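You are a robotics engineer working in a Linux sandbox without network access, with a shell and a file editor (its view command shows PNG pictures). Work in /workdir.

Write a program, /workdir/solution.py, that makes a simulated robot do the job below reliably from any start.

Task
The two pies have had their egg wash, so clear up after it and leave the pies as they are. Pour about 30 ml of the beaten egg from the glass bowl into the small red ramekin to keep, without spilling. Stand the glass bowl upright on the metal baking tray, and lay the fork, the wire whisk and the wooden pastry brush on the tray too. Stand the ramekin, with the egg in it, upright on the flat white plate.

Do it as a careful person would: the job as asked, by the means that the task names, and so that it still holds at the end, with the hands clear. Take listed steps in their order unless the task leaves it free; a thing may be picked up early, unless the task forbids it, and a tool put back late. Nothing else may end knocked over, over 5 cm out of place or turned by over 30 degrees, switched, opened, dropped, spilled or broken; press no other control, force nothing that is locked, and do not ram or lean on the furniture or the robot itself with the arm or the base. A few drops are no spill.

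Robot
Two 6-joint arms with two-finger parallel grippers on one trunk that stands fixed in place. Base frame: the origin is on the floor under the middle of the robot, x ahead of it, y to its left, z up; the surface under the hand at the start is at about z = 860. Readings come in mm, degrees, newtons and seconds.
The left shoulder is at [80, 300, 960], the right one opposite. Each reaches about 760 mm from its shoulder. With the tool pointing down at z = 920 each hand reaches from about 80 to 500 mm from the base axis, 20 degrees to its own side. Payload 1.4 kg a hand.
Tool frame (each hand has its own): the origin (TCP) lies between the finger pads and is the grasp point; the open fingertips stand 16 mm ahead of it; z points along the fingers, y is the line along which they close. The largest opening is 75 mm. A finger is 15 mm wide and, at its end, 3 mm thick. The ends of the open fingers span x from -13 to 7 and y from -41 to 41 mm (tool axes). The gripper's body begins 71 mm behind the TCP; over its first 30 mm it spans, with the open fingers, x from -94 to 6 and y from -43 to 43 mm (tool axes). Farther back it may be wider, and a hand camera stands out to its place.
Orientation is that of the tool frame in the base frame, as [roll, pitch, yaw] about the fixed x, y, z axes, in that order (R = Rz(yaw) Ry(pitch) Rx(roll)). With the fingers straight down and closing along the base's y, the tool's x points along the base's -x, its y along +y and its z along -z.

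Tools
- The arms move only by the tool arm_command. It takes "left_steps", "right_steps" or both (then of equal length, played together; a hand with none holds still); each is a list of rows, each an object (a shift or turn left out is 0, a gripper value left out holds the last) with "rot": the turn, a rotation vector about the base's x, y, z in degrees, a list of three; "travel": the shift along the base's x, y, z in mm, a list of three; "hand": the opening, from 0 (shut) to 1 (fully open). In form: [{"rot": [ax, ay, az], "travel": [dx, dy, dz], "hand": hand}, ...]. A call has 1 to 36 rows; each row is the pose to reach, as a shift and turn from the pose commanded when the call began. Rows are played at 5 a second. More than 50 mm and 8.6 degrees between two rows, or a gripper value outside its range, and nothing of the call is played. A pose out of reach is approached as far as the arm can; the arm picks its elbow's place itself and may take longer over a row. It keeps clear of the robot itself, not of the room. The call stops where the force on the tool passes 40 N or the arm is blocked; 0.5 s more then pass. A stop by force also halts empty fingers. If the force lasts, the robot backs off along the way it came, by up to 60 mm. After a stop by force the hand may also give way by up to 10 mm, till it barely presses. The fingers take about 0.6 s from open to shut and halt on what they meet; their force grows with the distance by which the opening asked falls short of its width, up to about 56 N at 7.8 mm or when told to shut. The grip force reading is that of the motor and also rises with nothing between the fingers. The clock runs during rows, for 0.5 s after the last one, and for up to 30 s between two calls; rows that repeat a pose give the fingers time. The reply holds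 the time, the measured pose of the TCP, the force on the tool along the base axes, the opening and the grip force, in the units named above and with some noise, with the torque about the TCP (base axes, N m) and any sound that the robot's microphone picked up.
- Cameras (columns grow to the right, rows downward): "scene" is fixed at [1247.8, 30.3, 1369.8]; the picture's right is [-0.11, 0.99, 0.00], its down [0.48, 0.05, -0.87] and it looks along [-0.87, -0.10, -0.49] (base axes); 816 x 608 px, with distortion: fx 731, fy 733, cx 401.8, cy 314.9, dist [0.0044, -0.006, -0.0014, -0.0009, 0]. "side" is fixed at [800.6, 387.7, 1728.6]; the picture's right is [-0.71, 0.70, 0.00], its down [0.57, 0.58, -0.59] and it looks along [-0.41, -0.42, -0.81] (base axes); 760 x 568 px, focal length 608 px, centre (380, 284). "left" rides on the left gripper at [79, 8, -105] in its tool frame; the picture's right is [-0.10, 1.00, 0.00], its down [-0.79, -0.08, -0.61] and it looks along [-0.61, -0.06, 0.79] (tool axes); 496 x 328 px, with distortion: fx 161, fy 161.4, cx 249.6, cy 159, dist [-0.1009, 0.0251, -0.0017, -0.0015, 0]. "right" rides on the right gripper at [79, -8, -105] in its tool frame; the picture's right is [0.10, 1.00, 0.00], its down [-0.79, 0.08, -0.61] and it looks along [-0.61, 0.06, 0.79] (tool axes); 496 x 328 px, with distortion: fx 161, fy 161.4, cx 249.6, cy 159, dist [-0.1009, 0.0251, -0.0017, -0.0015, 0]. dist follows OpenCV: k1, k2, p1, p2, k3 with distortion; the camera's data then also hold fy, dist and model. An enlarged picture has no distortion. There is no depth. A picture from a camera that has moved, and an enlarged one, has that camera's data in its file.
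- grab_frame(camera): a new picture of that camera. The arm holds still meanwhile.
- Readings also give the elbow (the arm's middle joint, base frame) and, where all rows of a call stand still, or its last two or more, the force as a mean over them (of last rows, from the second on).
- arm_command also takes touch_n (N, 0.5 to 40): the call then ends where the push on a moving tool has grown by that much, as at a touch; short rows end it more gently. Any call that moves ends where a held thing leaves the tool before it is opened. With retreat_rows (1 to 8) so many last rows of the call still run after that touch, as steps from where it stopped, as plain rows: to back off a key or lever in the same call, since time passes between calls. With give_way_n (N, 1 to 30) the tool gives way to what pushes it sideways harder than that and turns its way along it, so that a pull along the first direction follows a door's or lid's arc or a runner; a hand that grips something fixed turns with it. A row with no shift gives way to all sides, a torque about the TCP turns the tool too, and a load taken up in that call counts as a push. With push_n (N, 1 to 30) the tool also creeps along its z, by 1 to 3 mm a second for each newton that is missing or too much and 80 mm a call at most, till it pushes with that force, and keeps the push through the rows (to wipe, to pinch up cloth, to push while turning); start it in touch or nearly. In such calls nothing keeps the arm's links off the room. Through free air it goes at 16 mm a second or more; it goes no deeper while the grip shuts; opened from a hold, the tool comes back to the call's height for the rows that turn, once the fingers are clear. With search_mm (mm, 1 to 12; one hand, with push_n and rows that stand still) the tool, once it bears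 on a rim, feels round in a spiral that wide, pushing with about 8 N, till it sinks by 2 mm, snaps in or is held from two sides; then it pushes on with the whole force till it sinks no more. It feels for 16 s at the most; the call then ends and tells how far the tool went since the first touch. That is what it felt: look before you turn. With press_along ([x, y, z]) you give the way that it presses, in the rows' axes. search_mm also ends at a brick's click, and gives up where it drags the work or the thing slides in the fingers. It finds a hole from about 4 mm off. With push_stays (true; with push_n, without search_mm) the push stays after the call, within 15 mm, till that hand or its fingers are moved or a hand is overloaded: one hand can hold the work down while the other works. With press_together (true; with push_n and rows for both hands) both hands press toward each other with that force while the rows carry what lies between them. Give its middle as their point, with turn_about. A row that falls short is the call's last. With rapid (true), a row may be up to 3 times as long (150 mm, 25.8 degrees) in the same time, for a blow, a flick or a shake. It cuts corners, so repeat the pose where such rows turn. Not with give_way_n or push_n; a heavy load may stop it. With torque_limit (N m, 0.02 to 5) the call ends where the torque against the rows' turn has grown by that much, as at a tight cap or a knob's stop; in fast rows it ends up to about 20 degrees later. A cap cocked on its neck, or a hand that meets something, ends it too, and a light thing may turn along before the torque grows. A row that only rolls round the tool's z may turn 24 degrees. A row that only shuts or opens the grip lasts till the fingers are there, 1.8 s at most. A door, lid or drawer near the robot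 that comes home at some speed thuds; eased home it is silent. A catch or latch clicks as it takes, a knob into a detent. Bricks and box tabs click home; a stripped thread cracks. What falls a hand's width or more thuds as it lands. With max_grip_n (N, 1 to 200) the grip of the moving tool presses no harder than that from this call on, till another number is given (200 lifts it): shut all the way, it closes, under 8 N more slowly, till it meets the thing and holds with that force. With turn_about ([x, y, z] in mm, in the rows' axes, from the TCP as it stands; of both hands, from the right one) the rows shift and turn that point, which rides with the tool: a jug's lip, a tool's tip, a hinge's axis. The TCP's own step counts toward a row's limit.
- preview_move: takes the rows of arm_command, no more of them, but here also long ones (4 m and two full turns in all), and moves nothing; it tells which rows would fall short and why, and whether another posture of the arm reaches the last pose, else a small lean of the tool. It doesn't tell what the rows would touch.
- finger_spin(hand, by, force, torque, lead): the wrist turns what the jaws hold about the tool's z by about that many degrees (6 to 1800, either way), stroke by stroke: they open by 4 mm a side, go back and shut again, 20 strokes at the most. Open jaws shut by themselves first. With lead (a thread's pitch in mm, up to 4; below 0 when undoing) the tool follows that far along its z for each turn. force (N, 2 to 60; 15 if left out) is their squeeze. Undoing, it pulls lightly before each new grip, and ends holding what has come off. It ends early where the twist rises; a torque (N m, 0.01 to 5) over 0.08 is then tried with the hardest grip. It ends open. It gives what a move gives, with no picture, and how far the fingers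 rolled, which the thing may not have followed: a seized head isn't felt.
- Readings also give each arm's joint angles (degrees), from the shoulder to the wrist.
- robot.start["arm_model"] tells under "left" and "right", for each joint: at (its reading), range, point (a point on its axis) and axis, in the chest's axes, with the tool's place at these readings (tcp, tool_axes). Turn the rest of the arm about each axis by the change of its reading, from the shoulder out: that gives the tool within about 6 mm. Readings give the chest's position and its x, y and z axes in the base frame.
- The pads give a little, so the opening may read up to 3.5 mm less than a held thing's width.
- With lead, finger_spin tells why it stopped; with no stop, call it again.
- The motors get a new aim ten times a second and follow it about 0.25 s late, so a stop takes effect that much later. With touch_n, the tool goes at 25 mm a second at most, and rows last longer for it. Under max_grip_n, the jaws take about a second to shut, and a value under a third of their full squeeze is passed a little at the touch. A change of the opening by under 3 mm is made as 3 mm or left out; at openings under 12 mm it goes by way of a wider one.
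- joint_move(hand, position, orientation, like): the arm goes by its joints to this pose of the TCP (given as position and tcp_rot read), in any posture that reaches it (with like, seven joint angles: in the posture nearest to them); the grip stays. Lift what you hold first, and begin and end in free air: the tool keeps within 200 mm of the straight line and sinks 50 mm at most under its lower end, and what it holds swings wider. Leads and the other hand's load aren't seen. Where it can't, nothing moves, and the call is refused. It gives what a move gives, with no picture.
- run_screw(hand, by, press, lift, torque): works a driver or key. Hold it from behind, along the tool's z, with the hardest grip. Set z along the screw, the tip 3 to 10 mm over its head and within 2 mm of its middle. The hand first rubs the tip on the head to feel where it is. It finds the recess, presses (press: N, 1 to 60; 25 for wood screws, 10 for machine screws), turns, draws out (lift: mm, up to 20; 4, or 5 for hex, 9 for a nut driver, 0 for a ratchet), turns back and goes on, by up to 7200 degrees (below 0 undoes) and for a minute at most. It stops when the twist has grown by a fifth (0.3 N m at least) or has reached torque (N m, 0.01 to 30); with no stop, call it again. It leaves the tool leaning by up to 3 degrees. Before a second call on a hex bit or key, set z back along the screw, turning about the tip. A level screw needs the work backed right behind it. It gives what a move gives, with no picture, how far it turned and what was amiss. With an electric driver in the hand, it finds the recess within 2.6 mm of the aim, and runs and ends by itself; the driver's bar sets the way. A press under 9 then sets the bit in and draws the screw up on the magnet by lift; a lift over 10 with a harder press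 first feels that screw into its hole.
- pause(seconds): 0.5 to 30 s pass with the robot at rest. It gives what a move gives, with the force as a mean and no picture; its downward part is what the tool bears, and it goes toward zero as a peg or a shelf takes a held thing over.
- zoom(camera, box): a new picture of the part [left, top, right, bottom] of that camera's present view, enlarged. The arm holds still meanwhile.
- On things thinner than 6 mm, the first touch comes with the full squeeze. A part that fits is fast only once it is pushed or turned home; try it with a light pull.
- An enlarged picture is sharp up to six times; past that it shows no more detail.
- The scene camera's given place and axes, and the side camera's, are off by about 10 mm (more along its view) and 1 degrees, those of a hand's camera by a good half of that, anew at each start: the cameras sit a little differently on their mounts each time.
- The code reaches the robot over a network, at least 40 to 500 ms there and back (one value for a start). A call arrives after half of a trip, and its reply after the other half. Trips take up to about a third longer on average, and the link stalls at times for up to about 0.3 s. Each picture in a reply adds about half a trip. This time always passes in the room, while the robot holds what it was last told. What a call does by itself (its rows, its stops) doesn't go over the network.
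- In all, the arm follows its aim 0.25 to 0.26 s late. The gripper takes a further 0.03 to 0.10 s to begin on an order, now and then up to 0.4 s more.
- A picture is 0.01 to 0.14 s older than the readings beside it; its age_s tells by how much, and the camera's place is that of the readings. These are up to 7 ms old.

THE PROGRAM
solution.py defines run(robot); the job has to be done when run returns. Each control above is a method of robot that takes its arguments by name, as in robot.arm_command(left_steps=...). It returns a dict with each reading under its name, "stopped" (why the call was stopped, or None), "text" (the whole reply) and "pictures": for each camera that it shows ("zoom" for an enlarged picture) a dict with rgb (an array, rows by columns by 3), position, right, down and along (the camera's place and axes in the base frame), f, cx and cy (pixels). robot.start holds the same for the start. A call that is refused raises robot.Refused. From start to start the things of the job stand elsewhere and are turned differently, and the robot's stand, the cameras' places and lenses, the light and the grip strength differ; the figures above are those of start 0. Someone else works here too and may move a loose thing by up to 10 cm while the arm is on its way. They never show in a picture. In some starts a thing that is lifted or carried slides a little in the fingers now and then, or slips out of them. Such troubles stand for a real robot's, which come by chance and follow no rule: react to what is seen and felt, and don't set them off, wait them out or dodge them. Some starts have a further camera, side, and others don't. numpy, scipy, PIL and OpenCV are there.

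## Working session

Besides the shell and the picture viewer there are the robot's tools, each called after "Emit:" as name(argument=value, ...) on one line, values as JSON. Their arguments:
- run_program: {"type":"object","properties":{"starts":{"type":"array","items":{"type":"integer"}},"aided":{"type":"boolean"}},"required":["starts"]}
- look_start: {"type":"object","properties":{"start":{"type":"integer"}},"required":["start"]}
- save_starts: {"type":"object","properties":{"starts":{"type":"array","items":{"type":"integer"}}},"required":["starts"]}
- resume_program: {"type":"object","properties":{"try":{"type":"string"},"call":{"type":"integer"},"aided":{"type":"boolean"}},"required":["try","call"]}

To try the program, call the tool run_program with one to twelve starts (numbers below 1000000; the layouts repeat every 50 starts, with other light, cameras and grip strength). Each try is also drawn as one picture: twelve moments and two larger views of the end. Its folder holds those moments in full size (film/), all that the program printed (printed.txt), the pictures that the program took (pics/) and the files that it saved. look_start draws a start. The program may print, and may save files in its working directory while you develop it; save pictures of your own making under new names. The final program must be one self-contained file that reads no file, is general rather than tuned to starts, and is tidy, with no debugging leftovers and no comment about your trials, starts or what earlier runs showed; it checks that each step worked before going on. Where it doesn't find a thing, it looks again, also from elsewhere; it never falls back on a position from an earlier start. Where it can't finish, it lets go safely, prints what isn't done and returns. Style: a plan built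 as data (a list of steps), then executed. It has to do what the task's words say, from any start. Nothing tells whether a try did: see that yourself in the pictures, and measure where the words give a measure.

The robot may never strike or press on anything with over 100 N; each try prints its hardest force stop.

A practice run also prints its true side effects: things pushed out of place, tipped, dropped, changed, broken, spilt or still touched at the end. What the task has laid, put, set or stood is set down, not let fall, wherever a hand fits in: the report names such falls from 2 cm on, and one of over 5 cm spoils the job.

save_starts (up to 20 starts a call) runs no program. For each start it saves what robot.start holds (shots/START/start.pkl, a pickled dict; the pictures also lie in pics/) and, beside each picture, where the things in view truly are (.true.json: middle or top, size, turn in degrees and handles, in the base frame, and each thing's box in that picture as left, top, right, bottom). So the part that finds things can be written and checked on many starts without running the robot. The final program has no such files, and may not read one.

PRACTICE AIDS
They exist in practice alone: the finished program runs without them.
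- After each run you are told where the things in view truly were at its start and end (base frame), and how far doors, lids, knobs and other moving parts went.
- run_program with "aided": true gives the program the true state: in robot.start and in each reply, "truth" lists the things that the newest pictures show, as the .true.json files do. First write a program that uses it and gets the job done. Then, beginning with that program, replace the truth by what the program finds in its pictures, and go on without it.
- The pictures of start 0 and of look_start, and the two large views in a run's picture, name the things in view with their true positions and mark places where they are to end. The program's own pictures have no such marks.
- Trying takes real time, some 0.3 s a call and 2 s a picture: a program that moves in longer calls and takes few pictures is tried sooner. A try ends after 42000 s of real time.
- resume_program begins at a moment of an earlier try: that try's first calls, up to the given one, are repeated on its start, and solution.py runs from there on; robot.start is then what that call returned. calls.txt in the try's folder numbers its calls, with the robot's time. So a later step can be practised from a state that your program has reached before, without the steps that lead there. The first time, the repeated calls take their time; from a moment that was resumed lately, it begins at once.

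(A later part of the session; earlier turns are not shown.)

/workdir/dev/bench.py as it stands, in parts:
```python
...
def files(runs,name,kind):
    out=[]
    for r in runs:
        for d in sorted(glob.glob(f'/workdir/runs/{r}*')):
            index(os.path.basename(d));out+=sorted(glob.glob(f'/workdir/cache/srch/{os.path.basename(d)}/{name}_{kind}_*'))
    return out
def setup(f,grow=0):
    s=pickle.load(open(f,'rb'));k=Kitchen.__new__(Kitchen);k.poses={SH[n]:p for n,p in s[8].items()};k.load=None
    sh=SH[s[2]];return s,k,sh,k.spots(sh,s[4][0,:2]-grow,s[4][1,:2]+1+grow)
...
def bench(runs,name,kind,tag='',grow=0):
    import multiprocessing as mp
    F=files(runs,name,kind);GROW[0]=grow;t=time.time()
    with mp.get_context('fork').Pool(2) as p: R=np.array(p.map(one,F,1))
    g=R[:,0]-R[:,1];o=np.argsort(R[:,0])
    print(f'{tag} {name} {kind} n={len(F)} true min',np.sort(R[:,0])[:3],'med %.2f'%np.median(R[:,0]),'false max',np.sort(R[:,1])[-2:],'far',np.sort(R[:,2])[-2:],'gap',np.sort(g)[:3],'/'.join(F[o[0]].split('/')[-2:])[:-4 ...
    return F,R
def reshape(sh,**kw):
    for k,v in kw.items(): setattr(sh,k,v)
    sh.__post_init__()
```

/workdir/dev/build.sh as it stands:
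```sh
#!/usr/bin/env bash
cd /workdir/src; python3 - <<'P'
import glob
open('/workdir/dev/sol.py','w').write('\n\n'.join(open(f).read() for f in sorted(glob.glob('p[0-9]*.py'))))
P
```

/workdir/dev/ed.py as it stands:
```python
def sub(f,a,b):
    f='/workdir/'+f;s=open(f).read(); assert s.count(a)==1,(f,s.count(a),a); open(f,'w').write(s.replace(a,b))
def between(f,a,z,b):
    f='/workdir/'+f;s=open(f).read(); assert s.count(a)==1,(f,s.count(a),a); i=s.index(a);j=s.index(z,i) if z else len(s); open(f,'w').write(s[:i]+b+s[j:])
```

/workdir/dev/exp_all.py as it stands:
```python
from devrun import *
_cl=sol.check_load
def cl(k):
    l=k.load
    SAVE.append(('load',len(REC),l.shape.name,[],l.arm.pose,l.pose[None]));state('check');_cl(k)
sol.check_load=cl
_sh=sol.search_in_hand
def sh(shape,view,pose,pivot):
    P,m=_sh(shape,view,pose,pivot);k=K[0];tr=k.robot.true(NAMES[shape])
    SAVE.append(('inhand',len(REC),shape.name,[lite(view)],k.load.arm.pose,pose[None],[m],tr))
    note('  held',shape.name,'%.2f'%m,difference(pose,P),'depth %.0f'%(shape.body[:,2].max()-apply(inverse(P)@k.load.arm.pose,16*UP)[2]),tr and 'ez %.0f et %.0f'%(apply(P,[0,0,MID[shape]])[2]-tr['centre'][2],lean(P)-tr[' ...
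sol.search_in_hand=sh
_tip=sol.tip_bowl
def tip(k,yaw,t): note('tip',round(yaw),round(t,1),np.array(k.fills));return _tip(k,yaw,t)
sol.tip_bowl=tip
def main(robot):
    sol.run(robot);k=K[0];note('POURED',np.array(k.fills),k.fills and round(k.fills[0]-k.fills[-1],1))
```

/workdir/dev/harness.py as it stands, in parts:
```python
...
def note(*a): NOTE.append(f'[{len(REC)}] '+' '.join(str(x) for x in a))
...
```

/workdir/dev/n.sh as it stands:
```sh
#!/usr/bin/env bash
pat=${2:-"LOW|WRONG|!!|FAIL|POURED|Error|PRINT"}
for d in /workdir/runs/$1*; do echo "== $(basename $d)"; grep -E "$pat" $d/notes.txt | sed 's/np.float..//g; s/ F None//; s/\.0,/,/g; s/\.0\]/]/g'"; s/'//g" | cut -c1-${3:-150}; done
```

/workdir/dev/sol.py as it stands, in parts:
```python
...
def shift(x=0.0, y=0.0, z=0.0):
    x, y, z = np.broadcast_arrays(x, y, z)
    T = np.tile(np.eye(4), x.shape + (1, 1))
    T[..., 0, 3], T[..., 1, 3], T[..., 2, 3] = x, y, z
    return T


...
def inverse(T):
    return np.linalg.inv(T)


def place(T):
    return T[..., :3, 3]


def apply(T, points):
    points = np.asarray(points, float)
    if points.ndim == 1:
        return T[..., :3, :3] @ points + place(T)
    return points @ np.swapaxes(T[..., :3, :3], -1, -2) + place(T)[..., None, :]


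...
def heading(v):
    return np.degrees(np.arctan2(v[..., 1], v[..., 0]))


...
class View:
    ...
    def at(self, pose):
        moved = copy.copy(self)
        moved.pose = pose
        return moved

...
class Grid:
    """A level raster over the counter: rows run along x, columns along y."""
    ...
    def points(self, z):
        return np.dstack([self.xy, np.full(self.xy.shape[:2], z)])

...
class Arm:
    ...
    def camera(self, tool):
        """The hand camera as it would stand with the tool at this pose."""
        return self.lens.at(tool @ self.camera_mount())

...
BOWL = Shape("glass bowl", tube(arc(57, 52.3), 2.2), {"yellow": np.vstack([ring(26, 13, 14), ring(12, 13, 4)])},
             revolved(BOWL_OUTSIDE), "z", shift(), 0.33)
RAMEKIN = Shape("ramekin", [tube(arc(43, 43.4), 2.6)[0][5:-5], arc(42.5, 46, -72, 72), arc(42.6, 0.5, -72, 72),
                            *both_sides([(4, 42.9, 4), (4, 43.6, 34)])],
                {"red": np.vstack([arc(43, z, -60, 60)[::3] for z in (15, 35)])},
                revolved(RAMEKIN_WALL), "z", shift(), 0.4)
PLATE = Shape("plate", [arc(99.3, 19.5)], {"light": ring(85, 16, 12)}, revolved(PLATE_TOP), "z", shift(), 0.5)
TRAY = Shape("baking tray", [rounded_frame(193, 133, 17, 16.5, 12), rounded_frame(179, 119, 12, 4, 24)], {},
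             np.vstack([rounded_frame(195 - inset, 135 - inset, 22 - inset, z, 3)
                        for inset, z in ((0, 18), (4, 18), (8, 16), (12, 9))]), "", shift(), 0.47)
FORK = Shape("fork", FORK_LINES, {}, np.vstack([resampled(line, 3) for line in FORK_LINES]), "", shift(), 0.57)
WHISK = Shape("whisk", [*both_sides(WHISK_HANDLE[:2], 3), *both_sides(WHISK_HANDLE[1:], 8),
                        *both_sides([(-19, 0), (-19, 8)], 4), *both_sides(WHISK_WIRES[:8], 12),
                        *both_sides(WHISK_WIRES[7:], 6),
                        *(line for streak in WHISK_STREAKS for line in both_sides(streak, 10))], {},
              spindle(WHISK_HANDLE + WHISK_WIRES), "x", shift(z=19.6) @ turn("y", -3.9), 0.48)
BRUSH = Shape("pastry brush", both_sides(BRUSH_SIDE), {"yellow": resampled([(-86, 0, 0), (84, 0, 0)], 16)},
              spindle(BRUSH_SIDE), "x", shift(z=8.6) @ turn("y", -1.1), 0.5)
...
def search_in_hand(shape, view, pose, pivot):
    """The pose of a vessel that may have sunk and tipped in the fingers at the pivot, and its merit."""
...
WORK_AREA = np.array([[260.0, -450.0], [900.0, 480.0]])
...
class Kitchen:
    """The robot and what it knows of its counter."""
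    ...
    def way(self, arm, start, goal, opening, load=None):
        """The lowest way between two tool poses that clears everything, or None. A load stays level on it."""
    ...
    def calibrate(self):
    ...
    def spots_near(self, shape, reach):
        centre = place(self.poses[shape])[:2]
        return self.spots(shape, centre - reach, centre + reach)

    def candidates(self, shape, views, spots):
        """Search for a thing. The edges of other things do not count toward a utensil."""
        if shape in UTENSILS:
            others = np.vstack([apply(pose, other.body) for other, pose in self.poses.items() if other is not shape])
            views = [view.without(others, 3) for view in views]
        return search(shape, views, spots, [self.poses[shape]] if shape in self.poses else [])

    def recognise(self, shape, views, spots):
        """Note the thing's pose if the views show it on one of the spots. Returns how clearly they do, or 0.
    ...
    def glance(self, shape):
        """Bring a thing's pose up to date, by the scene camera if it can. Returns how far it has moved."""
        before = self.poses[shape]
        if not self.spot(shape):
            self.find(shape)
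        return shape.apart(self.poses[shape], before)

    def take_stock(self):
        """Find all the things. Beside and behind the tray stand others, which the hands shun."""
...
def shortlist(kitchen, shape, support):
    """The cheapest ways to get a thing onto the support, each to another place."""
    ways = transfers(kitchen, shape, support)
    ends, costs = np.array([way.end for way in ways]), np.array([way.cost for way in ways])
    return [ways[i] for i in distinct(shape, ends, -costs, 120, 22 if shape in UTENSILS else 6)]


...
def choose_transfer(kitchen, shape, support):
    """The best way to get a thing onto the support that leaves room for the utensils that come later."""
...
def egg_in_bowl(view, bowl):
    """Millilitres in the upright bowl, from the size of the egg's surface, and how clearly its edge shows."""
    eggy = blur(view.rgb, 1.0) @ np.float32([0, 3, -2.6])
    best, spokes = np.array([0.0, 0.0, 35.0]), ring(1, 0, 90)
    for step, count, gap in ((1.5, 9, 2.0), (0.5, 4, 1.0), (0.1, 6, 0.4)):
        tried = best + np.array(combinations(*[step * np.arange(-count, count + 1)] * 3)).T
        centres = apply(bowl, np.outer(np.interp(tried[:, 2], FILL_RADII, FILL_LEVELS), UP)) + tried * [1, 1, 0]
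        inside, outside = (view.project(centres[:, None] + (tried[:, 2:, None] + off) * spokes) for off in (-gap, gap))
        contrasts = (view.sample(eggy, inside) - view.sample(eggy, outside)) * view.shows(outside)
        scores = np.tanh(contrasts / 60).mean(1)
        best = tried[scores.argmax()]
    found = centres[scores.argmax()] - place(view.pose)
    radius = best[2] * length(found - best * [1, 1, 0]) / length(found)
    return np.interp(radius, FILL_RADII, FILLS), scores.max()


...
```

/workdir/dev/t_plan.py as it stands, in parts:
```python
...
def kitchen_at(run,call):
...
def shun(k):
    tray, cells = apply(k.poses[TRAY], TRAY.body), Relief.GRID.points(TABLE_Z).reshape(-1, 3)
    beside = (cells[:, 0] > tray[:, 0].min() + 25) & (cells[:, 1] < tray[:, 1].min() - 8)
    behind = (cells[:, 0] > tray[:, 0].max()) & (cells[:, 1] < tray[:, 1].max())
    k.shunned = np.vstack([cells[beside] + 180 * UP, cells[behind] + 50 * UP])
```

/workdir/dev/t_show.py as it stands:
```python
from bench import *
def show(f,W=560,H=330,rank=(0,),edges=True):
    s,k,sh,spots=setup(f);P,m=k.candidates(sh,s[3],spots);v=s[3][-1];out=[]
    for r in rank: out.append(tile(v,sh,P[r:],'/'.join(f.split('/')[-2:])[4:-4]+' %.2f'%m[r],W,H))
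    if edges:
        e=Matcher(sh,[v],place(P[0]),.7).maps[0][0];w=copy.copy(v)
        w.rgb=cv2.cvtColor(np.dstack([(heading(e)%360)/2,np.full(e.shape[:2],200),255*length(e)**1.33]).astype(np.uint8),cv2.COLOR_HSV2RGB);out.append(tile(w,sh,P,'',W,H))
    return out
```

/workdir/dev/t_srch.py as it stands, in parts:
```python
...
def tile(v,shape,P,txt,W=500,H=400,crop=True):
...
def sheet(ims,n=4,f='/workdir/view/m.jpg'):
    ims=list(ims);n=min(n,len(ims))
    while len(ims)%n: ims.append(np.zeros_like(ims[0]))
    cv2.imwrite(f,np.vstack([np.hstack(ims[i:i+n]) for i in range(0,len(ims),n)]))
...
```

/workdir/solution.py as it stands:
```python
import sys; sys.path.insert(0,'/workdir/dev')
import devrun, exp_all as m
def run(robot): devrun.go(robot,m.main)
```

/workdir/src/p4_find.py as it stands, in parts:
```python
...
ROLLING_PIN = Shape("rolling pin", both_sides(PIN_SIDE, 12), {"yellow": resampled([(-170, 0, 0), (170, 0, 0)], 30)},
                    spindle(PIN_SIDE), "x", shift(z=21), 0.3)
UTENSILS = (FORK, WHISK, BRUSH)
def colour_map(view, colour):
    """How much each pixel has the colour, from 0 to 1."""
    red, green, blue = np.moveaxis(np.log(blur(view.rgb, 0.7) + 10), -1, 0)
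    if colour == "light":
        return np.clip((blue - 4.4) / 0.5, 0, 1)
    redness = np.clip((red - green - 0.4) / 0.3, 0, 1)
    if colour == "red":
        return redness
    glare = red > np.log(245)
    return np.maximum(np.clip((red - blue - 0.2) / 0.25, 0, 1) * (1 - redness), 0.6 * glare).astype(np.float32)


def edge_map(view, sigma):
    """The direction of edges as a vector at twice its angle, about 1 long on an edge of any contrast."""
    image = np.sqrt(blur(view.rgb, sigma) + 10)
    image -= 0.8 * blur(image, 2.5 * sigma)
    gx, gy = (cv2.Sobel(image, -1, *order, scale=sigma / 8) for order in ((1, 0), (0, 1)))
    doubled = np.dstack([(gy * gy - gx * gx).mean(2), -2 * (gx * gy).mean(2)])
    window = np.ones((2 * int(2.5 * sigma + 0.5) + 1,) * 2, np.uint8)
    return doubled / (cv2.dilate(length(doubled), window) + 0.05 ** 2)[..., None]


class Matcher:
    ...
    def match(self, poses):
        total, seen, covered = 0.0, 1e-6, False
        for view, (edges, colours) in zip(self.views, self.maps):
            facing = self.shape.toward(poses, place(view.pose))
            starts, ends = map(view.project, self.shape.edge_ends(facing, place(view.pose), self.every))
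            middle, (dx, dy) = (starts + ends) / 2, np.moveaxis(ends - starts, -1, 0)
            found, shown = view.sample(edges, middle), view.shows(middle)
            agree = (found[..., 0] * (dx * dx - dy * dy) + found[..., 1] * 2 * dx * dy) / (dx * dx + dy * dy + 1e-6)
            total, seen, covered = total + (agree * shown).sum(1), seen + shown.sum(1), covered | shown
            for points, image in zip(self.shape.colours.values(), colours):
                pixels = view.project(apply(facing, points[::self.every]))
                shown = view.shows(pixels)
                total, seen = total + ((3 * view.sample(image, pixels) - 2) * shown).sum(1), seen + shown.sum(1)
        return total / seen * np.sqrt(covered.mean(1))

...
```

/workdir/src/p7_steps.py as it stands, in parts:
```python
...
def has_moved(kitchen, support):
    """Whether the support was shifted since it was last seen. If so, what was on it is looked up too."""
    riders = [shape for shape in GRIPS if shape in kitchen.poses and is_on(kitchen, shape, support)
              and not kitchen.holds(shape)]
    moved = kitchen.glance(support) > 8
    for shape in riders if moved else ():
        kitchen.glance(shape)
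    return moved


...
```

```bash
cd /workdir/dev && cat > /tmp/b.py <<'E'
import sys; sys.path.insert(0,'/workdir/dev')
from t_show import *
R=['016','017','020']
for f in files(R+['019'],'pin','global'):
    s=pickle.load(open(f,'rb'));T=s[7];P=s[5];m=s[6]
    e=np.abs(apply(inverse(T),place(P)))
    print(f.split('/')[-2][4:],m[e[:,1]<20].max(initial=0).round(2),m[e[:,1]>=20].max(initial=0).round(2),end=' | ')
print()
bench(R,'brush','global')
sheet(show(files(['020_start26'],'brush','global')[-1])[:0]+[tile(pickle.load(open(glob.glob('/workdir/cache/srch/020_start26/brush_global_64*')[0],'rb'))[3][0],BRUSH,pickle.load(open(glob.glob('/workdir/cache/srch/020_start26/brush_global_64*')[0],'rb'))[5],'',900,600,False)])
E
python3 /tmp/b.py
```

```text
start10 0.64 0.0 | start12 0.37 0.0 | start13 0.56 0.0 | start2 0.47 0.0 | start4 0.6 0.0 | start41 0.44 0.0 | start6 0.48 0.0 | start9 0.45 0.33 | start14 0.45 0.0 | start15 0.5 0.0 | start17 0.47 0.0 | start18 0.53 0.0 | start19 0.51 0.0 | start2 0.47 0.0 | start20 0.3 0.0 | start41 0.44 0.0 | start18 0.51 0.0 | start24 0.4 0.45 | start25 0.33 0.33 | start26 0.27 0.0 | start28 0.5 0.0 | start40 0.58 0.0 | start43 0.39 0.0 | start44 0.36 0.0 | start14 0.45 0.0 | start17 0.46 0.0 | start18 0.51 0.0 | start25 0.28 0.33 | start9 0.45 0.31 | 
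 brush global n=30 true min [0. 0. 0.] med 0.72 false max [0.65 0.66] far [0.65 0.66] gap [-0.54 -0.37 -0.37] 020_start26/brush_global_207_56 74s
```

View /workdir/view/m.jpg

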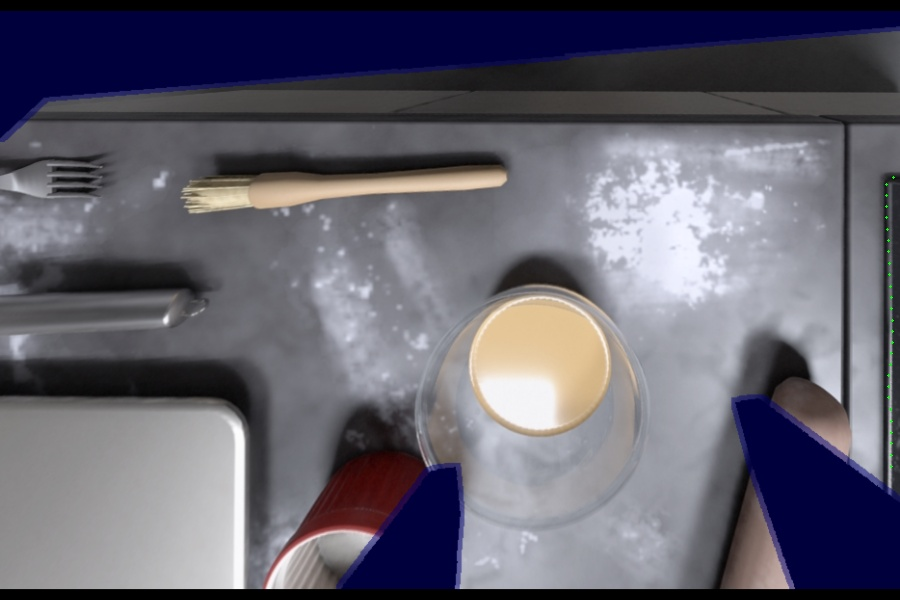

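```bash
cd /workdir && cat > /tmp/b.py <<'E'
import sys; sys.path.insert(0,'/workdir/dev')
from t_show import *
R=['016','017','020']
def b(name,kind):
    F,X=bench(R,name,kind);return
for n,k in (('brush','global'),('brush','hand'),('fork','hand'),('bowl','global'),('pin','global')): b(n,k)
F,X=bench(R,'brush','scene')
E
sed -i 's/np.sort(R\[:,0\])\[:3\]/np.sort(R[R[:,0]>0,0])[:4]/; s/np.sort(g)\[:3\]/np.sort(g[R[:,0]>0])[:3]/' dev/bench.py
timeout 570 python3 /tmp/b.py | cut -c1-170
```

```text
 brush global n=30 true min [0.55 0.55 0.61 0.68] med 0.72 false max [0.65 0.66] far [0.65 0.66] gap [-0.11  0.07  0.1 ] 020_start26/brush_global_207_56 67s
 brush hand n=49 true min [0.44 0.53 0.53 0.55] med 0.69 false max [0.62 0.62] far [0.62 0.62] gap [0.   0.01 0.05] 020_start26/brush_hand_179_50 6s
 fork hand n=54 true min [0.26 0.51 0.55 0.57] med 0.67 false max [0.5  0.53] far [0.5  0.53] gap [-0.03  0.07  0.11] 020_start43/fork_hand_134_35 6s
 bowl global n=24 true min [0.36 0.38 0.39 0.4 ] med 0.51 false max [0.19 0.19] far [0.19 0.19] gap [0.2  0.21 0.22] 016_start13/bowl_global_64_4 14s
 pin global n=24 true min [0.27 0.3  0.33 0.36] med 0.45 false max [0.54 0.57] far [0.53 0.53] gap [-0.05 -0.    0.  ] 017_start18/pin_global_64_3 51s
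 brush scene n=62 true min [0.61 0.64 0.64 0.64] med 0.74 false max [0.64 0.71] far [0.63 0.64] gap [0.1  0.11 0.11] 020_start24/brush_scene_106_46 13s
```

```bash
cd /workdir && cat > /tmp/e.py <<'E'
import sys; sys.path.insert(0,'/workdir/dev')
from ed import *
f='src/p4_find.py'
sub(f,'np.sqrt(covered.mean(1))','np.interp(covered.mean(1), (0, 0.5, 0.7, 1), (0, 0.48, 0.83, 1))')
between(f,'    glare = red > np.log(245)','\n\n\ndef edge_map','''    warmth, glare = red - blue, red > np.log(245)
    cast = np.clip(np.median(np.r_[0, warmth[view.clear > 0][::7]]), -0.15, 0.1)
    return np.maximum(np.clip((warmth - cast - 0.2) / 0.25, 0, 1) * (1 - redness), 0.6 * glare).astype(np.float32)''')
sub('src/p7_steps.py','kitchen.glance(support) > 8','kitchen.glance(support) > 12')
E
python3 /tmp/e.py; bash dev/build.sh; timeout 570 python3 /tmp/b.py | cut -c1-170
```

```text
 brush global n=30 true min [0.64 0.65 0.65 0.66] med 0.71 false max [0.62 0.63] far [0.62 0.63] gap [0.07 0.08 0.08] 020_start26/brush_global_207_56 61s
 brush hand n=49 true min [0.35 0.44 0.56 0.58] med 0.68 false max [0.58 0.58] far [0.58 0.58] gap [0.07 0.08 0.1 ] 020_start26/brush_hand_179_50 6s
 fork hand n=54 true min [0.51 0.55 0.57 0.57] med 0.66 false max [0.5  0.53] far [0.5  0.53] gap [0.07 0.11 0.17] 017_start41/fork_hand_107_37 6s
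 bowl global n=24 true min [0.35 0.35 0.36 0.36] med 0.50 false max [0.17 0.2 ] far [0.1  0.13] gap [0.25 0.27 0.27] 020_start18/bowl_global_20_4 14s
 pin global n=24 true min [0.18 0.3  0.32 0.34] med 0.37 false max [0.41 0.43] far [0.34 0.35] gap [-0.02  0.01  0.02] 020_start25/pin_global_20_3 49s
 brush scene n=62 true min [0.48 0.49 0.49 0.52] med 0.65 false max [0.67 0.69] far [0.67 0.69] gap [0.09 0.09 0.1 ] 020_start24/brush_scene_106_46 12s
```

```bash
cd /workdir && sed -i 's/\[::7\]\]), -0.15, 0.1)/[::7]]), -0.15, 0.03)/; s/spindle(PIN_SIDE), "x", shift(z=21), 0.3)/spindle(PIN_SIDE), "x", shift(z=21), 0.22)/' src/p4_find.py && bash dev/build.sh && cat > /tmp/b.py <<'E'
import sys; sys.path.insert(0,'/workdir/dev')
from t_show import *
R=['016','017','020']
for f in files(['020_start2','019_start25','019_start9','016_start9'],'pin','global'):
    s,k,sh,spots=setup(f);P,m=k.candidates(sh,s[3],spots);T=s[7]
    e=np.abs(apply(inverse(T),place(P)))
    print(f.split('/')[-2][4:],m[e[:,1]<20].max(initial=0).round(2),m[e[:,1]>=20].max(initial=0).round(2),end=' | ')
print()
for n,k in (('brush','scene'),('whisk','hand'),('ramekin','scene'),('tray','global'),('plate','scene')): bench(R,n,k)
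E
timeout 570 python3 /tmp/b.py | cut -c1-170; grep -h "held" runs/020*/notes.txt | awk '{print $3,($3=="glass")?$5:$4}' | sort | awk '{a[$1]=a[$1]" "$2} END{for(k in a) print k, substr(a[k],1,70)}'
```

```text
start24 0.43 0.41 | start25 0.18 0.2 | start26 0.34 0.0 | start28 0.44 0.0 | start25 0.17 0.05 | start9 0.4 0.0 | start9 0.4 0.0 | 
 brush scene n=62 true min [0.47 0.59 0.6  0.62] med 0.75 false max [0.69 0.69] far [0.68 0.69] gap [0.11 0.12 0.12] 020_start24/brush_scene_106_46 12s
 whisk hand n=68 true min [0.25 0.27 0.27 0.28] med 0.42 false max [0.44 0.47] far [0.44 0.44] gap [-0.04 -0.03 -0.03] 017_start15/whisk_hand_178_51 14s
 ramekin scene n=217 true min [0.6  0.61 0.61 0.62] med 0.73 false max [0.37 0.42] far [0. 0.] gap [0.3  0.33 0.33] 017_start41/ramekin_scene_226_72 29s
 tray global n=24 true min [0.48 0.48 0.5  0.51] med 0.54 false max [0.48 0.48] far [0.33 0.36] gap [0.08 0.08 0.09] 017_start14/tray_global_64_0 71s
 plate scene n=105 true min [0.49 0.55 0.57 0.58] med 0.83 false max [0.35 0.39] far [0. 0.] gap [0.22 0.26 0.35] 020_start25/plate_scene_234_90 14s
ramekin  0.31 0.34 0.40 0.60 0.60 0.61 0.61 0.62 0.62 0.65 0.66 0.67 0.68 0.68
glass  0.36 0.44 0.46 0.46 0.53 0.53 0.53 0.54 0.55 0.55 0.56 0.56 0.56 0.56
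```

```bash
cd /workdir && cat > dev/exp_fb.py <<'E'
from exp_all import *
_rec=Kitchen.recognise
def rec(k,shape,views,spots):
    if shape not in k.poses and shape in (TRAY,PLATE,RAMEKIN,BOWL) and np.ptp(spots[:,1])>800: return 0
    return _rec(k,shape,views,spots)
Kitchen.recognise=rec
def main(robot):
    k=Kitchen(robot);k.calibrate();k.take_stock()
    for s,p in k.poses.items(): note('FINAL',s.name,place(p),round(heading(p[:3,0])))
E
cp solution.py /tmp/sol_all.py; sed -i 's/exp_all/exp_fb/' solution.py; ls runs/020_start26/film | head -20
```

```text
00_0s.png
01_20s.png
02_45s.png
03_65s.png
04_116s.png
05_136s.png
06_175s.png
07_210s.png
08_258s.png
09_304s.png
10_377s.png
11_434s.png
```

Emit:
run_program(starts=[43], aided=true)

```text
start 43: the program ran to its end; ended at 314 s after 288 calls; force stops 0; side effects: none; picture: runs/021_start43/film.png
truly, at the start (base frame, mm): glass bowl middle [471.0, 267.0, 887.0], turned 90.0 degrees; ramekin middle [580.0, 170.0, 883.0], turned 90.0 degrees; baking sheet top [630.0, -100.0, 864.0], turned 90.0 degrees; fork middle [366.0, -113.0, 866.0], turned 87.0 degrees; whisk middle [440.0, -100.0, 887.0], turned 90.0 degrees; pastry brush middle [371.0, 151.0, 869.0], turned -87.0 degrees; side plate middle [750.0, 210.0, 870.0], turned 90.0 degrees; flour bag middle [627.0, -371.0, 946.0], turned 134.0 degrees; dough ball middle [588.0, -483.0, 884.0]; baking tray middle [630.0, -100.0, 869.0], turned 90.0 degrees; pastry trimmings middle [712.0, -456.0, 876.0]; rolling pin middle [659.0, 380.0, 881.0], turned -15.0 degrees
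truly, at the end (base frame, mm): glass bowl middle [471.0, 267.0, 887.0], turned 90.0 degrees; ramekin middle [580.0, 170.0, 883.0], turned 90.0 degrees; baking sheet top [630.0, -100.0, 864.0], turned 90.0 degrees; fork middle [366.0, -113.0, 866.0], turned 87.0 degrees; whisk middle [440.0, -100.0, 887.0], turned 90.0 degrees; pastry brush middle [371.0, 151.0, 869.0], turned -87.0 degrees; side plate middle [750.0, 210.0, 870.0], turned 90.0 degrees; rolling pin middle [659.0, 380.0, 881.0], turned -15.0 degrees; baking tray middle [630.0, -100.0, 869.0], turned 90.0 degrees
```

```bash
cd /workdir && bash dev/n.sh 021 "search|FINAL|!!|Error|Fail" 115 | head -70
```

```text
== 021_start43
[20] search rolling pin 3 scene 5952 [0.38, 0.38, 0.36]  [658.4 380.9 881. ] -15 err 1  4s
[36] search baking tray 1 hand 1410 [0.32, 0.31, 0.3] LOW [ 459.3 -123.5  860. ] -90 err 172 WRONG 1s
[46] search baking tray 2 hand 1410 [0.33, 0.31, 0.31] LOW [ 528.6 -424.1  860. ] 180 err 340 WRONG 2s
[46] search baking tray 1 hand 1410 [0.33, 0.31, 0.3] LOW [460.9 -97.9 860. ] -90 err 169 WRONG 1s
[46] search baking tray 2 hand 1410 [0.33, 0.31, 0.31] LOW [ 528.6 -424.1  860. ] 180 err 340 WRONG 2s
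[63] search baking tray 1 hand 1500 [0.35, 0.34, 0.33] LOW [459.7 276.8 860. ] -90 err 414 WRONG 1s
[73] search baking tray 2 hand 1500 [0.3, 0.29, 0.29] LOW [531.5 330.6 860. ] 0 err 442 WRONG 2s
[73] search baking tray 1 hand 1500 [0.3, 0.3, 0.3] LOW [530.5 330.4 860. ] 0 err 442 WRONG 1s
[73] search baking tray 2 hand 1500 [0.3, 0.29, 0.29] LOW [531.5 330.6 860. ] 0 err 442 WRONG 2s
[96] search baking tray 1 hand 1598 [0.54, 0.54, 0.41]  [ 634.  -105.5  860. ] 90 err 7  1s
[106] search baking tray 2 hand 1598 [0.68, 0.62, 0.48]  [634.5 -99.5 860. ] -90 err 4  2s
[106] search pastry brush 2 hand 11160 [0.79, 0.67, 0.66]  [379.7 152.7 868.6] -87 err 10  5s
[106] search whisk 2 hand 11160 [0.5, 0.45, 0.41]  [448.3 -99.4 879.6] 91 err 12  7s
[106] search fork 2 hand 11160 [0.72, 0.48, 0.44]  [ 373.5 -110.9  860. ] 87 err 8  3s
[118] search plate 1 hand 5640 [0.35, 0.3, 0.28] LOW [ 545.5 -199.9  860. ] 0 err 458 WRONG 0s
[123] search plate 2 hand 5640 [0.24, 0.21, 0.2] LOW [ 545.  -199.5  860. ] 0 err 458 WRONG 1s
[123] search plate 1 hand 5640 [0.2, 0.19, 0.16] LOW [ 538.  -194.1  860. ] 0 err 456 WRONG 0s
[123] search plate 2 hand 5640 [0.24, 0.21, 0.2] LOW [ 545.  -199.5  860. ] 0 err 458 WRONG 1s
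[137] search plate 1 hand 6000 [0.27, 0.26, 0.25] LOW [461.5 274.1 860. ] 0 err 296 WRONG 0s
[142] search plate 2 hand 6000 [0.23, 0.23, 0.21] LOW [535.2 364.2 860. ] 0 err 264 WRONG 1s
[142] search plate 1 hand 6000 [0.25, 0.22, 0.22] LOW [536.5 287.8 860. ] 0 err 227 WRONG 0s
[142] search plate 2 hand 6000 [0.23, 0.23, 0.21] LOW [535.2 364.2 860. ] 0 err 264 WRONG 1s
[156] search plate 1 hand 6392 [0.35, 0.34, 0.33] LOW [599.3 -39.6 860. ] 0 err 292 WRONG 0s
[161] search plate 2 hand 6392 [0.33, 0.31, 0.3] LOW [606.6 -24.6 860. ] 0 err 275 WRONG 1s
[161] search plate 1 hand 6392 [0.37, 0.34, 0.33] LOW [606.7 -24.5 860. ] 0 err 275 WRONG 0s
[161] search plate 2 hand 6392 [0.33, 0.31, 0.3] LOW [606.6 -24.6 860. ] 0 err 275 WRONG 1s
[175] search plate 1 hand 6800 [0.7, 0.34, 0.32]  [760.  207.7 860. ] 0 err 10  1s
[180] search plate 2 hand 6800 [0.59, 0.34, 0.32]  [759.8 207.8 860. ] 0 err 10  1s
[191] search ramekin 1 hand 5640 [0.04, 0.03, 0.02] LOW [ 272.5 -341.3  860. ] 0 err 0.0  0s
[196] search ramekin 2 hand 5640 [0.03, 0.01, 0.01] LOW [ 547.8 -258.7  864. ] 0 err 0.0  1s
[196] search ramekin 1 hand 5640 [0.02, 0.01, 0.01] LOW [ 410.1 -208.5  860. ] 0 err 0  0s
[196] search ramekin 2 hand 5640 [0.03, 0.01, 0.01] LOW [ 547.8 -258.7  864. ] 0 err 0.0  1s
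[210] search ramekin 1 hand 6000 [0.06, 0.05, 0.05] LOW [272.  207.4 860. ] 0 err 0.0  0s
[215] search ramekin 2 hand 6000 [0.05, 0.02, 0.01] LOW [255.5 429.1 860. ] 0 err 0  1s
[215] search ramekin 1 hand 6000 [0.06, 0.05, 0.05] LOW [415.8 226.2 860. ] 0 err 0.0  0s
[215] search ramekin 2 hand 6000 [0.05, 0.02, 0.01] LOW [255.5 429.1 860. ] 0 err 0  1s
[226] search ramekin 1 hand 6392 [0.01, 0.01, -0.01] LOW [ 557.8 -440.2  860. ] 0 err 0.0  0s
[231] search ramekin 2 hand 6392 [-0.01, -0.01, -0.02] LOW [ 892.9 -236.9  860. ] 0 err 0  1s
[231] search ramekin 1 hand 6392 [0.04, 0.03, 0.03] LOW [ 733.9 -451.2  860. ] 0 err 0  0s
[231] search ramekin 2 hand 6392 [-0.01, -0.01, -0.02] LOW [ 892.9 -236.9  860. ] 0 err 0  1s
[245] search ramekin 1 hand 6800 [0.71, 0.34, 0.25]  [590.9 169.1 860. ] 0 err 0.0  0s
[250] search ramekin 2 hand 6800 [0.56, 0.04, 0.04]  [589.1 166.1 860. ] 0 err 0.0  1s
[264] search glass bowl 1 hand 5640 [0.13, 0.08, 0.06] LOW [ 520.1 -245.4  864. ] 0 err 510 WRONG 1s
[269] search glass bowl 2 hand 5640 [0.02, 0.02, 0.02] LOW [520.1 -38.6 864. ] 0 err 304 WRONG 1s
[269] search glass bowl 1 hand 5640 [0.07, 0.06, 0.05] LOW [ 512.8 -357.8  860. ] 0 err 622 WRONG 0s
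[269] search glass bowl 2 hand 5640 [0.02, 0.02, 0.02] LOW [520.1 -38.6 864. ] 0 err 304 WRONG 1s
[283] search glass bowl 1 hand 6000 [0.43, 0.3, 0.27]  [481.9 264.8 860. ] 0 err 3  1s
[288] search glass bowl 2 hand 6000 [0.62, 0.36, 0.33]  [482.2 267.2 860. ] 0 err 5  1s
[288] FINAL rolling pin [658.4 380.9 881. ] -15
[288] FINAL baking tray [634.5 -99.5 860. ] -90
[288] FINAL pastry brush [379.7 152.7 868.6] -87
[288] FINAL whisk [448.3 -99.4 879.6] 91
[288] FINAL fork [ 373.5 -110.9  860. ] 87
[288] FINAL plate [759.8 207.8 860. ] 0
[288] FINAL ramekin [589.1 166.1 860. ] 0
[288] FINAL glass bowl [482.2 267.2 860. ] 0
```

```bash
cd /workdir && cat > /tmp/e.py <<'E'
import sys; sys.path.insert(0,'/workdir/dev')
from ed import *
sub('src/p4_find.py','"", shift(), 0.47)','"", shift(), 0.45)')
sub('src/p5_kitchen.py','centre = place(self.poses[shape])[:2]','centre = np.clip(place(self.poses[shape])[:2], *WORK_AREA)')
sub('src/p6_plan.py','ends, costs = np.array([way.end for way in ways]), np.array','ends, costs = np.reshape([way.end for way in ways], (-1, 4, 4)), np.array')
sub('src/p7_steps.py','''    found = centres[scores.argmax()] - place(view.pose)
''','''    # The surface truly lies on the bowl's axis, so its radius is scaled to that distance from the camera.
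    found = centres[scores.argmax()] - place(view.pose)
''')
E
python3 /tmp/e.py; bash dev/build.sh; cd dev; python3 - <<'E'
from t_plan import *
k=kitchen_at('020_start43',140);shun(k)
for name,chg,sh,sup in (('far plate',lambda p:p.update({PLATE:shift(200)@p[PLATE]}),RAMEKIN,PLATE),('far tray',lambda p:p.update({TRAY:shift(400)@p[TRAY]}),BRUSH,TRAY),('far tray',lambda p:p.update({TRAY:shift(400)@p[TRAY]}),BOWL,TRAY),('far whisk',lambda p:p.update({WHISK:shift(600)@p[WHISK]}),BRUSH,TRAY)):
    old=dict(k.poses);chg(k.poses)
    try: print(name,choose_transfer(k,sh,sup).cost)
    except Failure as e: print(name,e)
    k.poses=old
k.shunned=Grid((300,-500),(900,300),3).points(1000).reshape(-1,3)
for sh in (BOWL,FORK):
    try: print(choose_transfer(k,sh,TRAY).cost)
    except Failure as e: print(e)
# nothing to be seen
v=k.scene.lens.at(k.scene.lens.pose);v.clear=v.clear*0
for sh in (BOWL,BRUSH,TRAY): print(k.recognise(sh,[v],k.spots_near(sh,20)))
print(search_in_hand(BOWL,v,k.poses[BOWL],place(k.poses[BOWL]))[1],egg_in_bowl(v,k.poses[BOWL]))
E
cd ..; python3 -m pyflakes dev/sol.py 2>&1 | head; awk 'length>120{print FNR}' dev/sol.py; cp dev/sol.py solution.py; wc solution.py
```

```text
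far plate no hand can bring the ramekin to a free place on the plate
far tray no hand can bring the pastry brush to a free place on the baking tray
far tray no hand can bring the glass bowl to a free place on the baking tray
far whisk 0.8359183673469387
no hand can bring the glass bowl to a free place on the baking tray
no hand can bring the fork to a free place on the baking tray
0
0
0
0.0 (np.float64(0.0), np.float32(0.0))
python3.13: No module named pyflakes
 1771 10338 86460 solution.py
```

Emit:
run_program(starts=[121,122,123,127,129,130,131,132,133,134])

```text
start 121: the program ran to its end; ended at 421 s after 269 calls; force stops 0; side effects: none; picture: runs/022_start121/film.png
truly, at the start (base frame, mm): glass bowl middle [421.0, 217.0, 887.0], turned 90.0 degrees; ramekin middle [530.0, 120.0, 883.0], turned 90.0 degrees; baking sheet top [580.0, -150.0, 864.0], turned 90.0 degrees; fork middle [306.0, -153.0, 866.0], turned -101.0 degrees; whisk middle [386.0, -163.0, 887.0], turned -94.0 degrees; pastry brush middle [321.0, 101.0, 869.0], turned -87.0 degrees; side plate middle [700.0, 160.0, 870.0], turned 90.0 degrees; flour bag middle [577.0, -421.0, 946.0], turned 134.0 degrees; rolling pin middle [609.0, 330.0, 881.0], turned -15.0 degrees; baking tray middle [580.0, -150.0, 869.0], turned 90.0 degrees; dough ball middle [538.0, -533.0, 884.0]; pastry trimmings middle [662.0, -506.0, 876.0]
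truly, at the end (base frame, mm): glass bowl middle [529.0, -38.0, 891.0], turned 60.0 degrees; ramekin middle [697.0, 158.0, 889.0], turned 159.0 degrees; baking sheet top [580.0, -150.0, 864.0], turned 90.0 degrees; fork middle [524.0, -213.0, 870.0], turned -59.0 degrees; whisk middle [643.0, -124.0, 889.0], turned 89.0 degrees; pastry brush middle [583.0, -202.0, 873.0], turned 120.0 degrees; side plate middle [700.0, 160.0, 870.0], turned 90.0 degrees; flour bag middle [577.0, -421.0, 946.0], turned 134.0 degrees; rolling pin middle [609.0, 330.0, 881.0], turned -15.0 degrees; dough ball middle [538.0, -533.0, 884.0]
Trouble: the right hand was stopped on its way.

start 122: the program ran to its end; ended at 463 s after 277 calls; force stops 0; side effects: none; picture: runs/022_start122/film.png
truly, at the start (base frame, mm): glass bowl middle [471.0, 217.0, 887.0], turned 90.0 degrees; ramekin middle [580.0, 120.0, 883.0], turned 90.0 degrees; baking sheet top [630.0, -150.0, 864.0], turned 90.0 degrees; fork middle [361.0, -118.0, 866.0], turned -102.0 degrees; whisk middle [440.0, -150.0, 887.0], turned 90.0 degrees; pastry brush middle [371.0, 101.0, 869.0], turned -87.0 degrees; side plate middle [750.0, 160.0, 870.0], turned 90.0 degrees; flour bag middle [627.0, -421.0, 946.0], turned 134.0 degrees; baking tray middle [630.0, -150.0, 869.0], turned 90.0 degrees; dough ball middle [588.0, -533.0, 884.0]; rolling pin middle [659.0, 330.0, 881.0], turned -15.0 degrees; pastry trimmings middle [712.0, -506.0, 876.0]
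truly, at the end (base frame, mm): glass bowl middle [577.0, -41.0, 891.0], turned 58.0 degrees; ramekin middle [740.0, 166.0, 889.0], turned 96.0 degrees; baking sheet top [630.0, -150.0, 864.0], turned 90.0 degrees; fork middle [653.0, -261.0, 870.0], turned -151.0 degrees; whisk middle [627.0, -130.0, 891.0], turned 44.0 degrees; pastry brush middle [635.0, -221.0, 873.0], turned -150.0 degrees; side plate middle [750.0, 160.0, 870.0], turned 90.0 degrees

start 123: the program ran to its end; ended at 379 s after 241 calls; force stops 0; side effects: none; picture: runs/022_start123/film.png
truly, at the start (base frame, mm): glass bowl middle [471.0, 267.0, 887.0], turned 90.0 degrees; ramekin middle [580.0, 170.0, 883.0], turned 90.0 degrees; baking sheet top [630.0, -100.0, 864.0], turned 90.0 degrees; fork middle [360.0, -209.0, 866.0], turned 101.0 degrees; whisk middle [440.0, -100.0, 887.0], turned 90.0 degrees; pastry brush middle [371.0, 151.0, 869.0], turned -87.0 degrees; side plate middle [750.0, 210.0, 870.0], turned 90.0 degrees; flour bag middle [627.0, -371.0, 946.0], turned 134.0 degrees; dough ball middle [588.0, -483.0, 884.0]; baking tray middle [630.0, -100.0, 869.0], turned 90.0 degrees; pastry trimmings middle [712.0, -456.0, 876.0]; rolling pin middle [659.0, 380.0, 881.0], turned -15.0 degrees
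truly, at the end (base frame, mm): glass bowl middle [572.0, -1.0, 891.0], turned 59.0 degrees; ramekin middle [740.0, 210.0, 889.0], turned 148.0 degrees; baking sheet top [630.0, -100.0, 864.0], turned 90.0 degrees; fork middle [614.0, -223.0, 870.0], turned 15.0 degrees; whisk middle [623.0, -90.0, 891.0], turned 43.0 degrees; pastry brush middle [641.0, -156.0, 873.0], turned -150.0 degrees; side plate middle [750.0, 210.0, 870.0], turned 90.0 degrees; flour bag middle [627.0, -371.0, 946.0], turned 134.0 degrees
truly, parts that move: top baking unit drawer slides from 0 (shut) to 453 (open) mm: 0 at the start, 0 to 0 on the way, 0 at the end; second baking unit drawer slides from 0 (shut) to 453 (open) mm: 0 at the start, 0 to 0 on the way, 0 at the end

start 127: the program ran to its end; ended at 398 s after 232 calls; force stops 0; side effects: none; picture: runs/022_start127/film.png
truly, at the start (base frame, mm): glass bowl middle [421.0, 217.0, 887.0], turned 90.0 degrees; ramekin middle [530.0, 120.0, 883.0], turned 90.0 degrees; baking sheet top [580.0, -150.0, 864.0], turned 90.0 degrees; fork middle [320.0, -135.0, 866.0], turned 90.0 degrees; whisk middle [383.0, -209.0, 887.0], turned -94.0 degrees; pastry brush middle [321.0, 101.0, 869.0], turned -87.0 degrees; side plate middle [700.0, 160.0, 870.0], turned 90.0 degrees; flour bag middle [577.0, -421.0, 946.0], turned 134.0 degrees; rolling pin middle [609.0, 330.0, 881.0], turned -15.0 degrees; baking tray middle [580.0, -150.0, 869.0], turned 90.0 degrees; dough ball middle [538.0, -533.0, 884.0]; pastry trimmings middle [662.0, -506.0, 876.0]
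truly, at the end (base frame, mm): glass bowl middle [524.0, -39.0, 891.0], turned 58.0 degrees; ramekin middle [689.0, 162.0, 889.0], turned 149.0 degrees; baking sheet top [580.0, -150.0, 864.0], turned 90.0 degrees; fork middle [521.0, -235.0, 870.0], turned -61.0 degrees; whisk middle [643.0, -150.0, 889.0], turned 87.0 degrees; pastry brush middle [579.0, -205.0, 873.0], turned 105.0 degrees; side plate middle [700.0, 160.0, 870.0], turned 90.0 degrees; flour bag middle [577.0, -421.0, 946.0], turned 134.0 degrees

start 129: the program ran to its end; ended at 434 s after 263 calls; force stops 0; side effects: none; picture: runs/022_start129/film.png
truly, at the start (base frame, mm): glass bowl middle [471.0, 267.0, 887.0], turned 90.0 degrees; ramekin middle [590.0, 159.0, 883.0], turned -87.0 degrees; baking sheet top [630.0, -100.0, 864.0], turned 90.0 degrees; fork middle [370.0, -85.0, 866.0], turned 90.0 degrees; whisk middle [440.0, -100.0, 887.0], turned 90.0 degrees; pastry brush middle [371.0, 151.0, 869.0], turned -87.0 degrees; side plate middle [750.0, 210.0, 870.0], turned 90.0 degrees; flour bag middle [627.0, -371.0, 946.0], turned 134.0 degrees; dough ball middle [588.0, -483.0, 884.0]; baking tray middle [630.0, -100.0, 869.0], turned 90.0 degrees; pastry trimmings middle [712.0, -456.0, 876.0]; rolling pin middle [659.0, 380.0, 881.0], turned -15.0 degrees
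truly, at the end (base frame, mm): glass bowl middle [576.0, -5.0, 891.0], turned 75.0 degrees; ramekin middle [738.0, 211.0, 889.0], turned -29.0 degrees; baking sheet top [630.0, -100.0, 864.0], turned 90.0 degrees; fork middle [679.0, -110.0, 870.0], turned 45.0 degrees; whisk middle [633.0, -85.0, 891.0], turned 44.0 degrees; pastry brush middle [618.0, -211.0, 873.0], turned -165.0 degrees; side plate middle [750.0, 210.0, 870.0], turned 90.0 degrees

start 130: the program ran to its end; ended at 401 s after 263 calls; force stops 0; side effects: none; picture: runs/022_start130/film.png
truly, at the start (base frame, mm): glass bowl middle [471.0, 217.0, 887.0], turned 90.0 degrees; ramekin middle [594.0, 140.0, 883.0], turned 90.0 degrees; baking sheet top [630.0, -150.0, 864.0], turned 90.0 degrees; fork middle [371.0, -94.0, 866.0], turned -89.0 degrees; whisk middle [440.0, -150.0, 887.0], turned 90.0 degrees; pastry brush middle [371.0, 101.0, 869.0], turned -87.0 degrees; side plate middle [750.0, 160.0, 870.0], turned 90.0 degrees; flour bag middle [627.0, -421.0, 946.0], turned 134.0 degrees; baking tray middle [630.0, -150.0, 869.0], turned 90.0 degrees; dough ball middle [588.0, -533.0, 884.0]; rolling pin middle [659.0, 330.0, 881.0], turned -15.0 degrees; pastry trimmings middle [712.0, -506.0, 876.0]
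truly, at the end (base frame, mm): glass bowl middle [577.0, -39.0, 891.0], turned 61.0 degrees; ramekin middle [739.0, 163.0, 889.0], turned 63.0 degrees; baking sheet top [630.0, -150.0, 864.0], turned 90.0 degrees; fork middle [664.0, -293.0, 870.0], turned 180.0 degrees; whisk middle [630.0, -125.0, 891.0], turned 44.0 degrees; pastry brush middle [630.0, -239.0, 873.0], turned -165.0 degrees; side plate middle [750.0, 160.0, 870.0], turned 90.0 degrees

start 131: the program ran to its end; ended at 464 s after 253 calls; force stops 0; side effects: none; picture: runs/022_start131/film.png
truly, at the start (base frame, mm): glass bowl middle [421.0, 217.0, 887.0], turned 90.0 degrees; ramekin middle [530.0, 120.0, 883.0], turned 90.0 degrees; baking sheet top [580.0, -150.0, 864.0], turned 90.0 degrees; fork middle [310.0, -118.0, 866.0], turned 89.0 degrees; whisk middle [390.0, -150.0, 887.0], turned 90.0 degrees; pastry brush middle [321.0, 101.0, 869.0], turned -87.0 degrees; side plate middle [700.0, 160.0, 870.0], turned 90.0 degrees; flour bag middle [577.0, -421.0, 946.0], turned 134.0 degrees; rolling pin middle [609.0, 330.0, 881.0], turned -15.0 degrees; baking tray middle [580.0, -150.0, 869.0], turned 90.0 degrees; dough ball middle [538.0, -533.0, 884.0]; pastry trimmings middle [662.0, -506.0, 876.0]
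truly, at the end (base frame, mm): glass bowl middle [522.0, -35.0, 891.0], turned 58.0 degrees; ramekin middle [693.0, 161.0, 889.0], turned 150.0 degrees; baking sheet top [580.0, -150.0, 864.0], turned 90.0 degrees; fork middle [550.0, -230.0, 870.0], turned 29.0 degrees; whisk middle [579.0, -120.0, 891.0], turned 44.0 degrees; pastry brush middle [593.0, -270.0, 873.0], turned -165.0 degrees; side plate middle [700.0, 160.0, 870.0], turned 90.0 degrees; flour bag middle [577.0, -421.0, 946.0], turned 134.0 degrees; dough ball middle [538.0, -533.0, 884.0]; rolling pin middle [609.0, 330.0, 881.0], turned -15.0 degrees

start 132: the program ran to its end; ended at 409 s after 244 calls; force stops 0; side effects: none; picture: runs/022_start132/film.png
truly, at the start (base frame, mm): glass bowl middle [413.0, 179.0, 887.0], turned 176.0 degrees; ramekin middle [530.0, 120.0, 883.0], turned 90.0 degrees; baking sheet top [580.0, -150.0, 864.0], turned 90.0 degrees; fork middle [320.0, -135.0, 866.0], turned 90.0 degrees; whisk middle [386.0, -87.0, 887.0], turned -88.0 degrees; pastry brush middle [321.0, 101.0, 869.0], turned -87.0 degrees; side plate middle [700.0, 160.0, 870.0], turned 90.0 degrees; rolling pin middle [609.0, 330.0, 881.0], turned -15.0 degrees; flour bag middle [577.0, -421.0, 946.0], turned 134.0 degrees; baking tray middle [580.0, -150.0, 869.0], turned 90.0 degrees; dough ball middle [538.0, -533.0, 884.0]; pastry trimmings middle [662.0, -506.0, 876.0]; frying pan middle [671.0, 645.0, 903.0], turned 70.0 degrees; meat pie middle [820.0, -270.0, 881.0], turned 90.0 degrees
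truly, at the end (base frame, mm): glass bowl middle [515.0, -27.0, 891.0], turned 148.0 degrees; ramekin middle [699.0, 158.0, 889.0], turned 148.0 degrees; baking sheet top [580.0, -150.0, 864.0], turned 90.0 degrees; fork middle [520.0, -228.0, 870.0], turned -61.0 degrees; whisk middle [643.0, -148.0, 889.0], turned 88.0 degrees; pastry brush middle [564.0, -185.0, 873.0], turned 120.0 degrees; side plate middle [700.0, 160.0, 870.0], turned 90.0 degrees; flour bag middle [577.0, -421.0, 946.0], turned 134.0 degrees

start 133: the program ran to its end; ended at 441 s after 242 calls; force stops 0; side effects: none; picture: runs/022_start133/film.png
truly, at the start (base frame, mm): glass bowl middle [416.0, 167.0, 887.0], turned 91.0 degrees; ramekin middle [530.0, 120.0, 883.0], turned 90.0 degrees; baking sheet top [580.0, -150.0, 864.0], turned 90.0 degrees; fork middle [312.0, -185.0, 866.0], turned -100.0 degrees; whisk middle [388.0, -187.0, 887.0], turned -87.0 degrees; pastry brush middle [321.0, 101.0, 869.0], turned -87.0 degrees; side plate middle [700.0, 160.0, 870.0], turned 90.0 degrees; dough ball middle [538.0, -533.0, 884.0]; flour bag middle [577.0, -421.0, 946.0], turned 134.0 degrees; rolling pin middle [609.0, 330.0, 881.0], turned -15.0 degrees; pastry trimmings middle [662.0, -506.0, 876.0]; baking tray middle [580.0, -150.0, 869.0], turned 90.0 degrees; frying pan middle [671.0, 645.0, 903.0], turned 70.0 degrees
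truly, at the end (base frame, mm): glass bowl middle [522.0, -38.0, 891.0], turned 135.0 degrees; ramekin middle [691.0, 161.0, 889.0], turned 91.0 degrees; baking sheet top [580.0, -150.0, 864.0], turned 90.0 degrees; fork middle [522.0, -229.0, 870.0], turned -59.0 degrees; whisk middle [642.0, -148.0, 889.0], turned 87.0 degrees; pastry brush middle [580.0, -205.0, 873.0], turned 105.0 degrees; side plate middle [700.0, 160.0, 870.0], turned 90.0 degrees; flour bag middle [577.0, -421.0, 946.0], turned 134.0 degrees

start 134: the program ran to its end; ended at 460 s after 254 calls; force stops 0; side effects: none; picture: runs/022_start134/film.png
truly, at the start (base frame, mm): glass bowl middle [421.0, 217.0, 887.0], turned 90.0 degrees; ramekin middle [530.0, 120.0, 883.0], turned 90.0 degrees; baking sheet top [580.0, -150.0, 864.0], turned 90.0 degrees; fork middle [321.0, -163.0, 866.0], turned 95.0 degrees; whisk middle [390.0, -150.0, 887.0], turned 90.0 degrees; pastry brush middle [321.0, 101.0, 869.0], turned -87.0 degrees; side plate middle [700.0, 160.0, 870.0], turned 90.0 degrees; flour bag middle [577.0, -421.0, 946.0], turned 134.0 degrees; rolling pin middle [609.0, 330.0, 881.0], turned -15.0 degrees; baking tray middle [580.0, -150.0, 869.0], turned 90.0 degrees; dough ball middle [538.0, -533.0, 884.0]; pastry trimmings middle [662.0, -506.0, 876.0]
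truly, at the end (base frame, mm): glass bowl middle [511.0, -30.0, 891.0], turned 59.0 degrees; ramekin middle [696.0, 160.0, 889.0], turned 101.0 degrees; baking sheet top [580.0, -150.0, 864.0], turned 90.0 degrees; fork middle [549.0, -219.0, 870.0], turned 30.0 degrees; whisk middle [575.0, -123.0, 891.0], turned 44.0 degrees; pastry brush middle [585.0, -272.0, 873.0], turned -165.0 degrees; side plate middle [700.0, 160.0, 870.0], turned 90.0 degrees; flour bag middle [577.0, -421.0, 946.0], turned 134.0 degrees; dough ball middle [538.0, -533.0, 884.0]; rolling pin middle [609.0, 330.0, 881.0], turned -15.0 degrees
```

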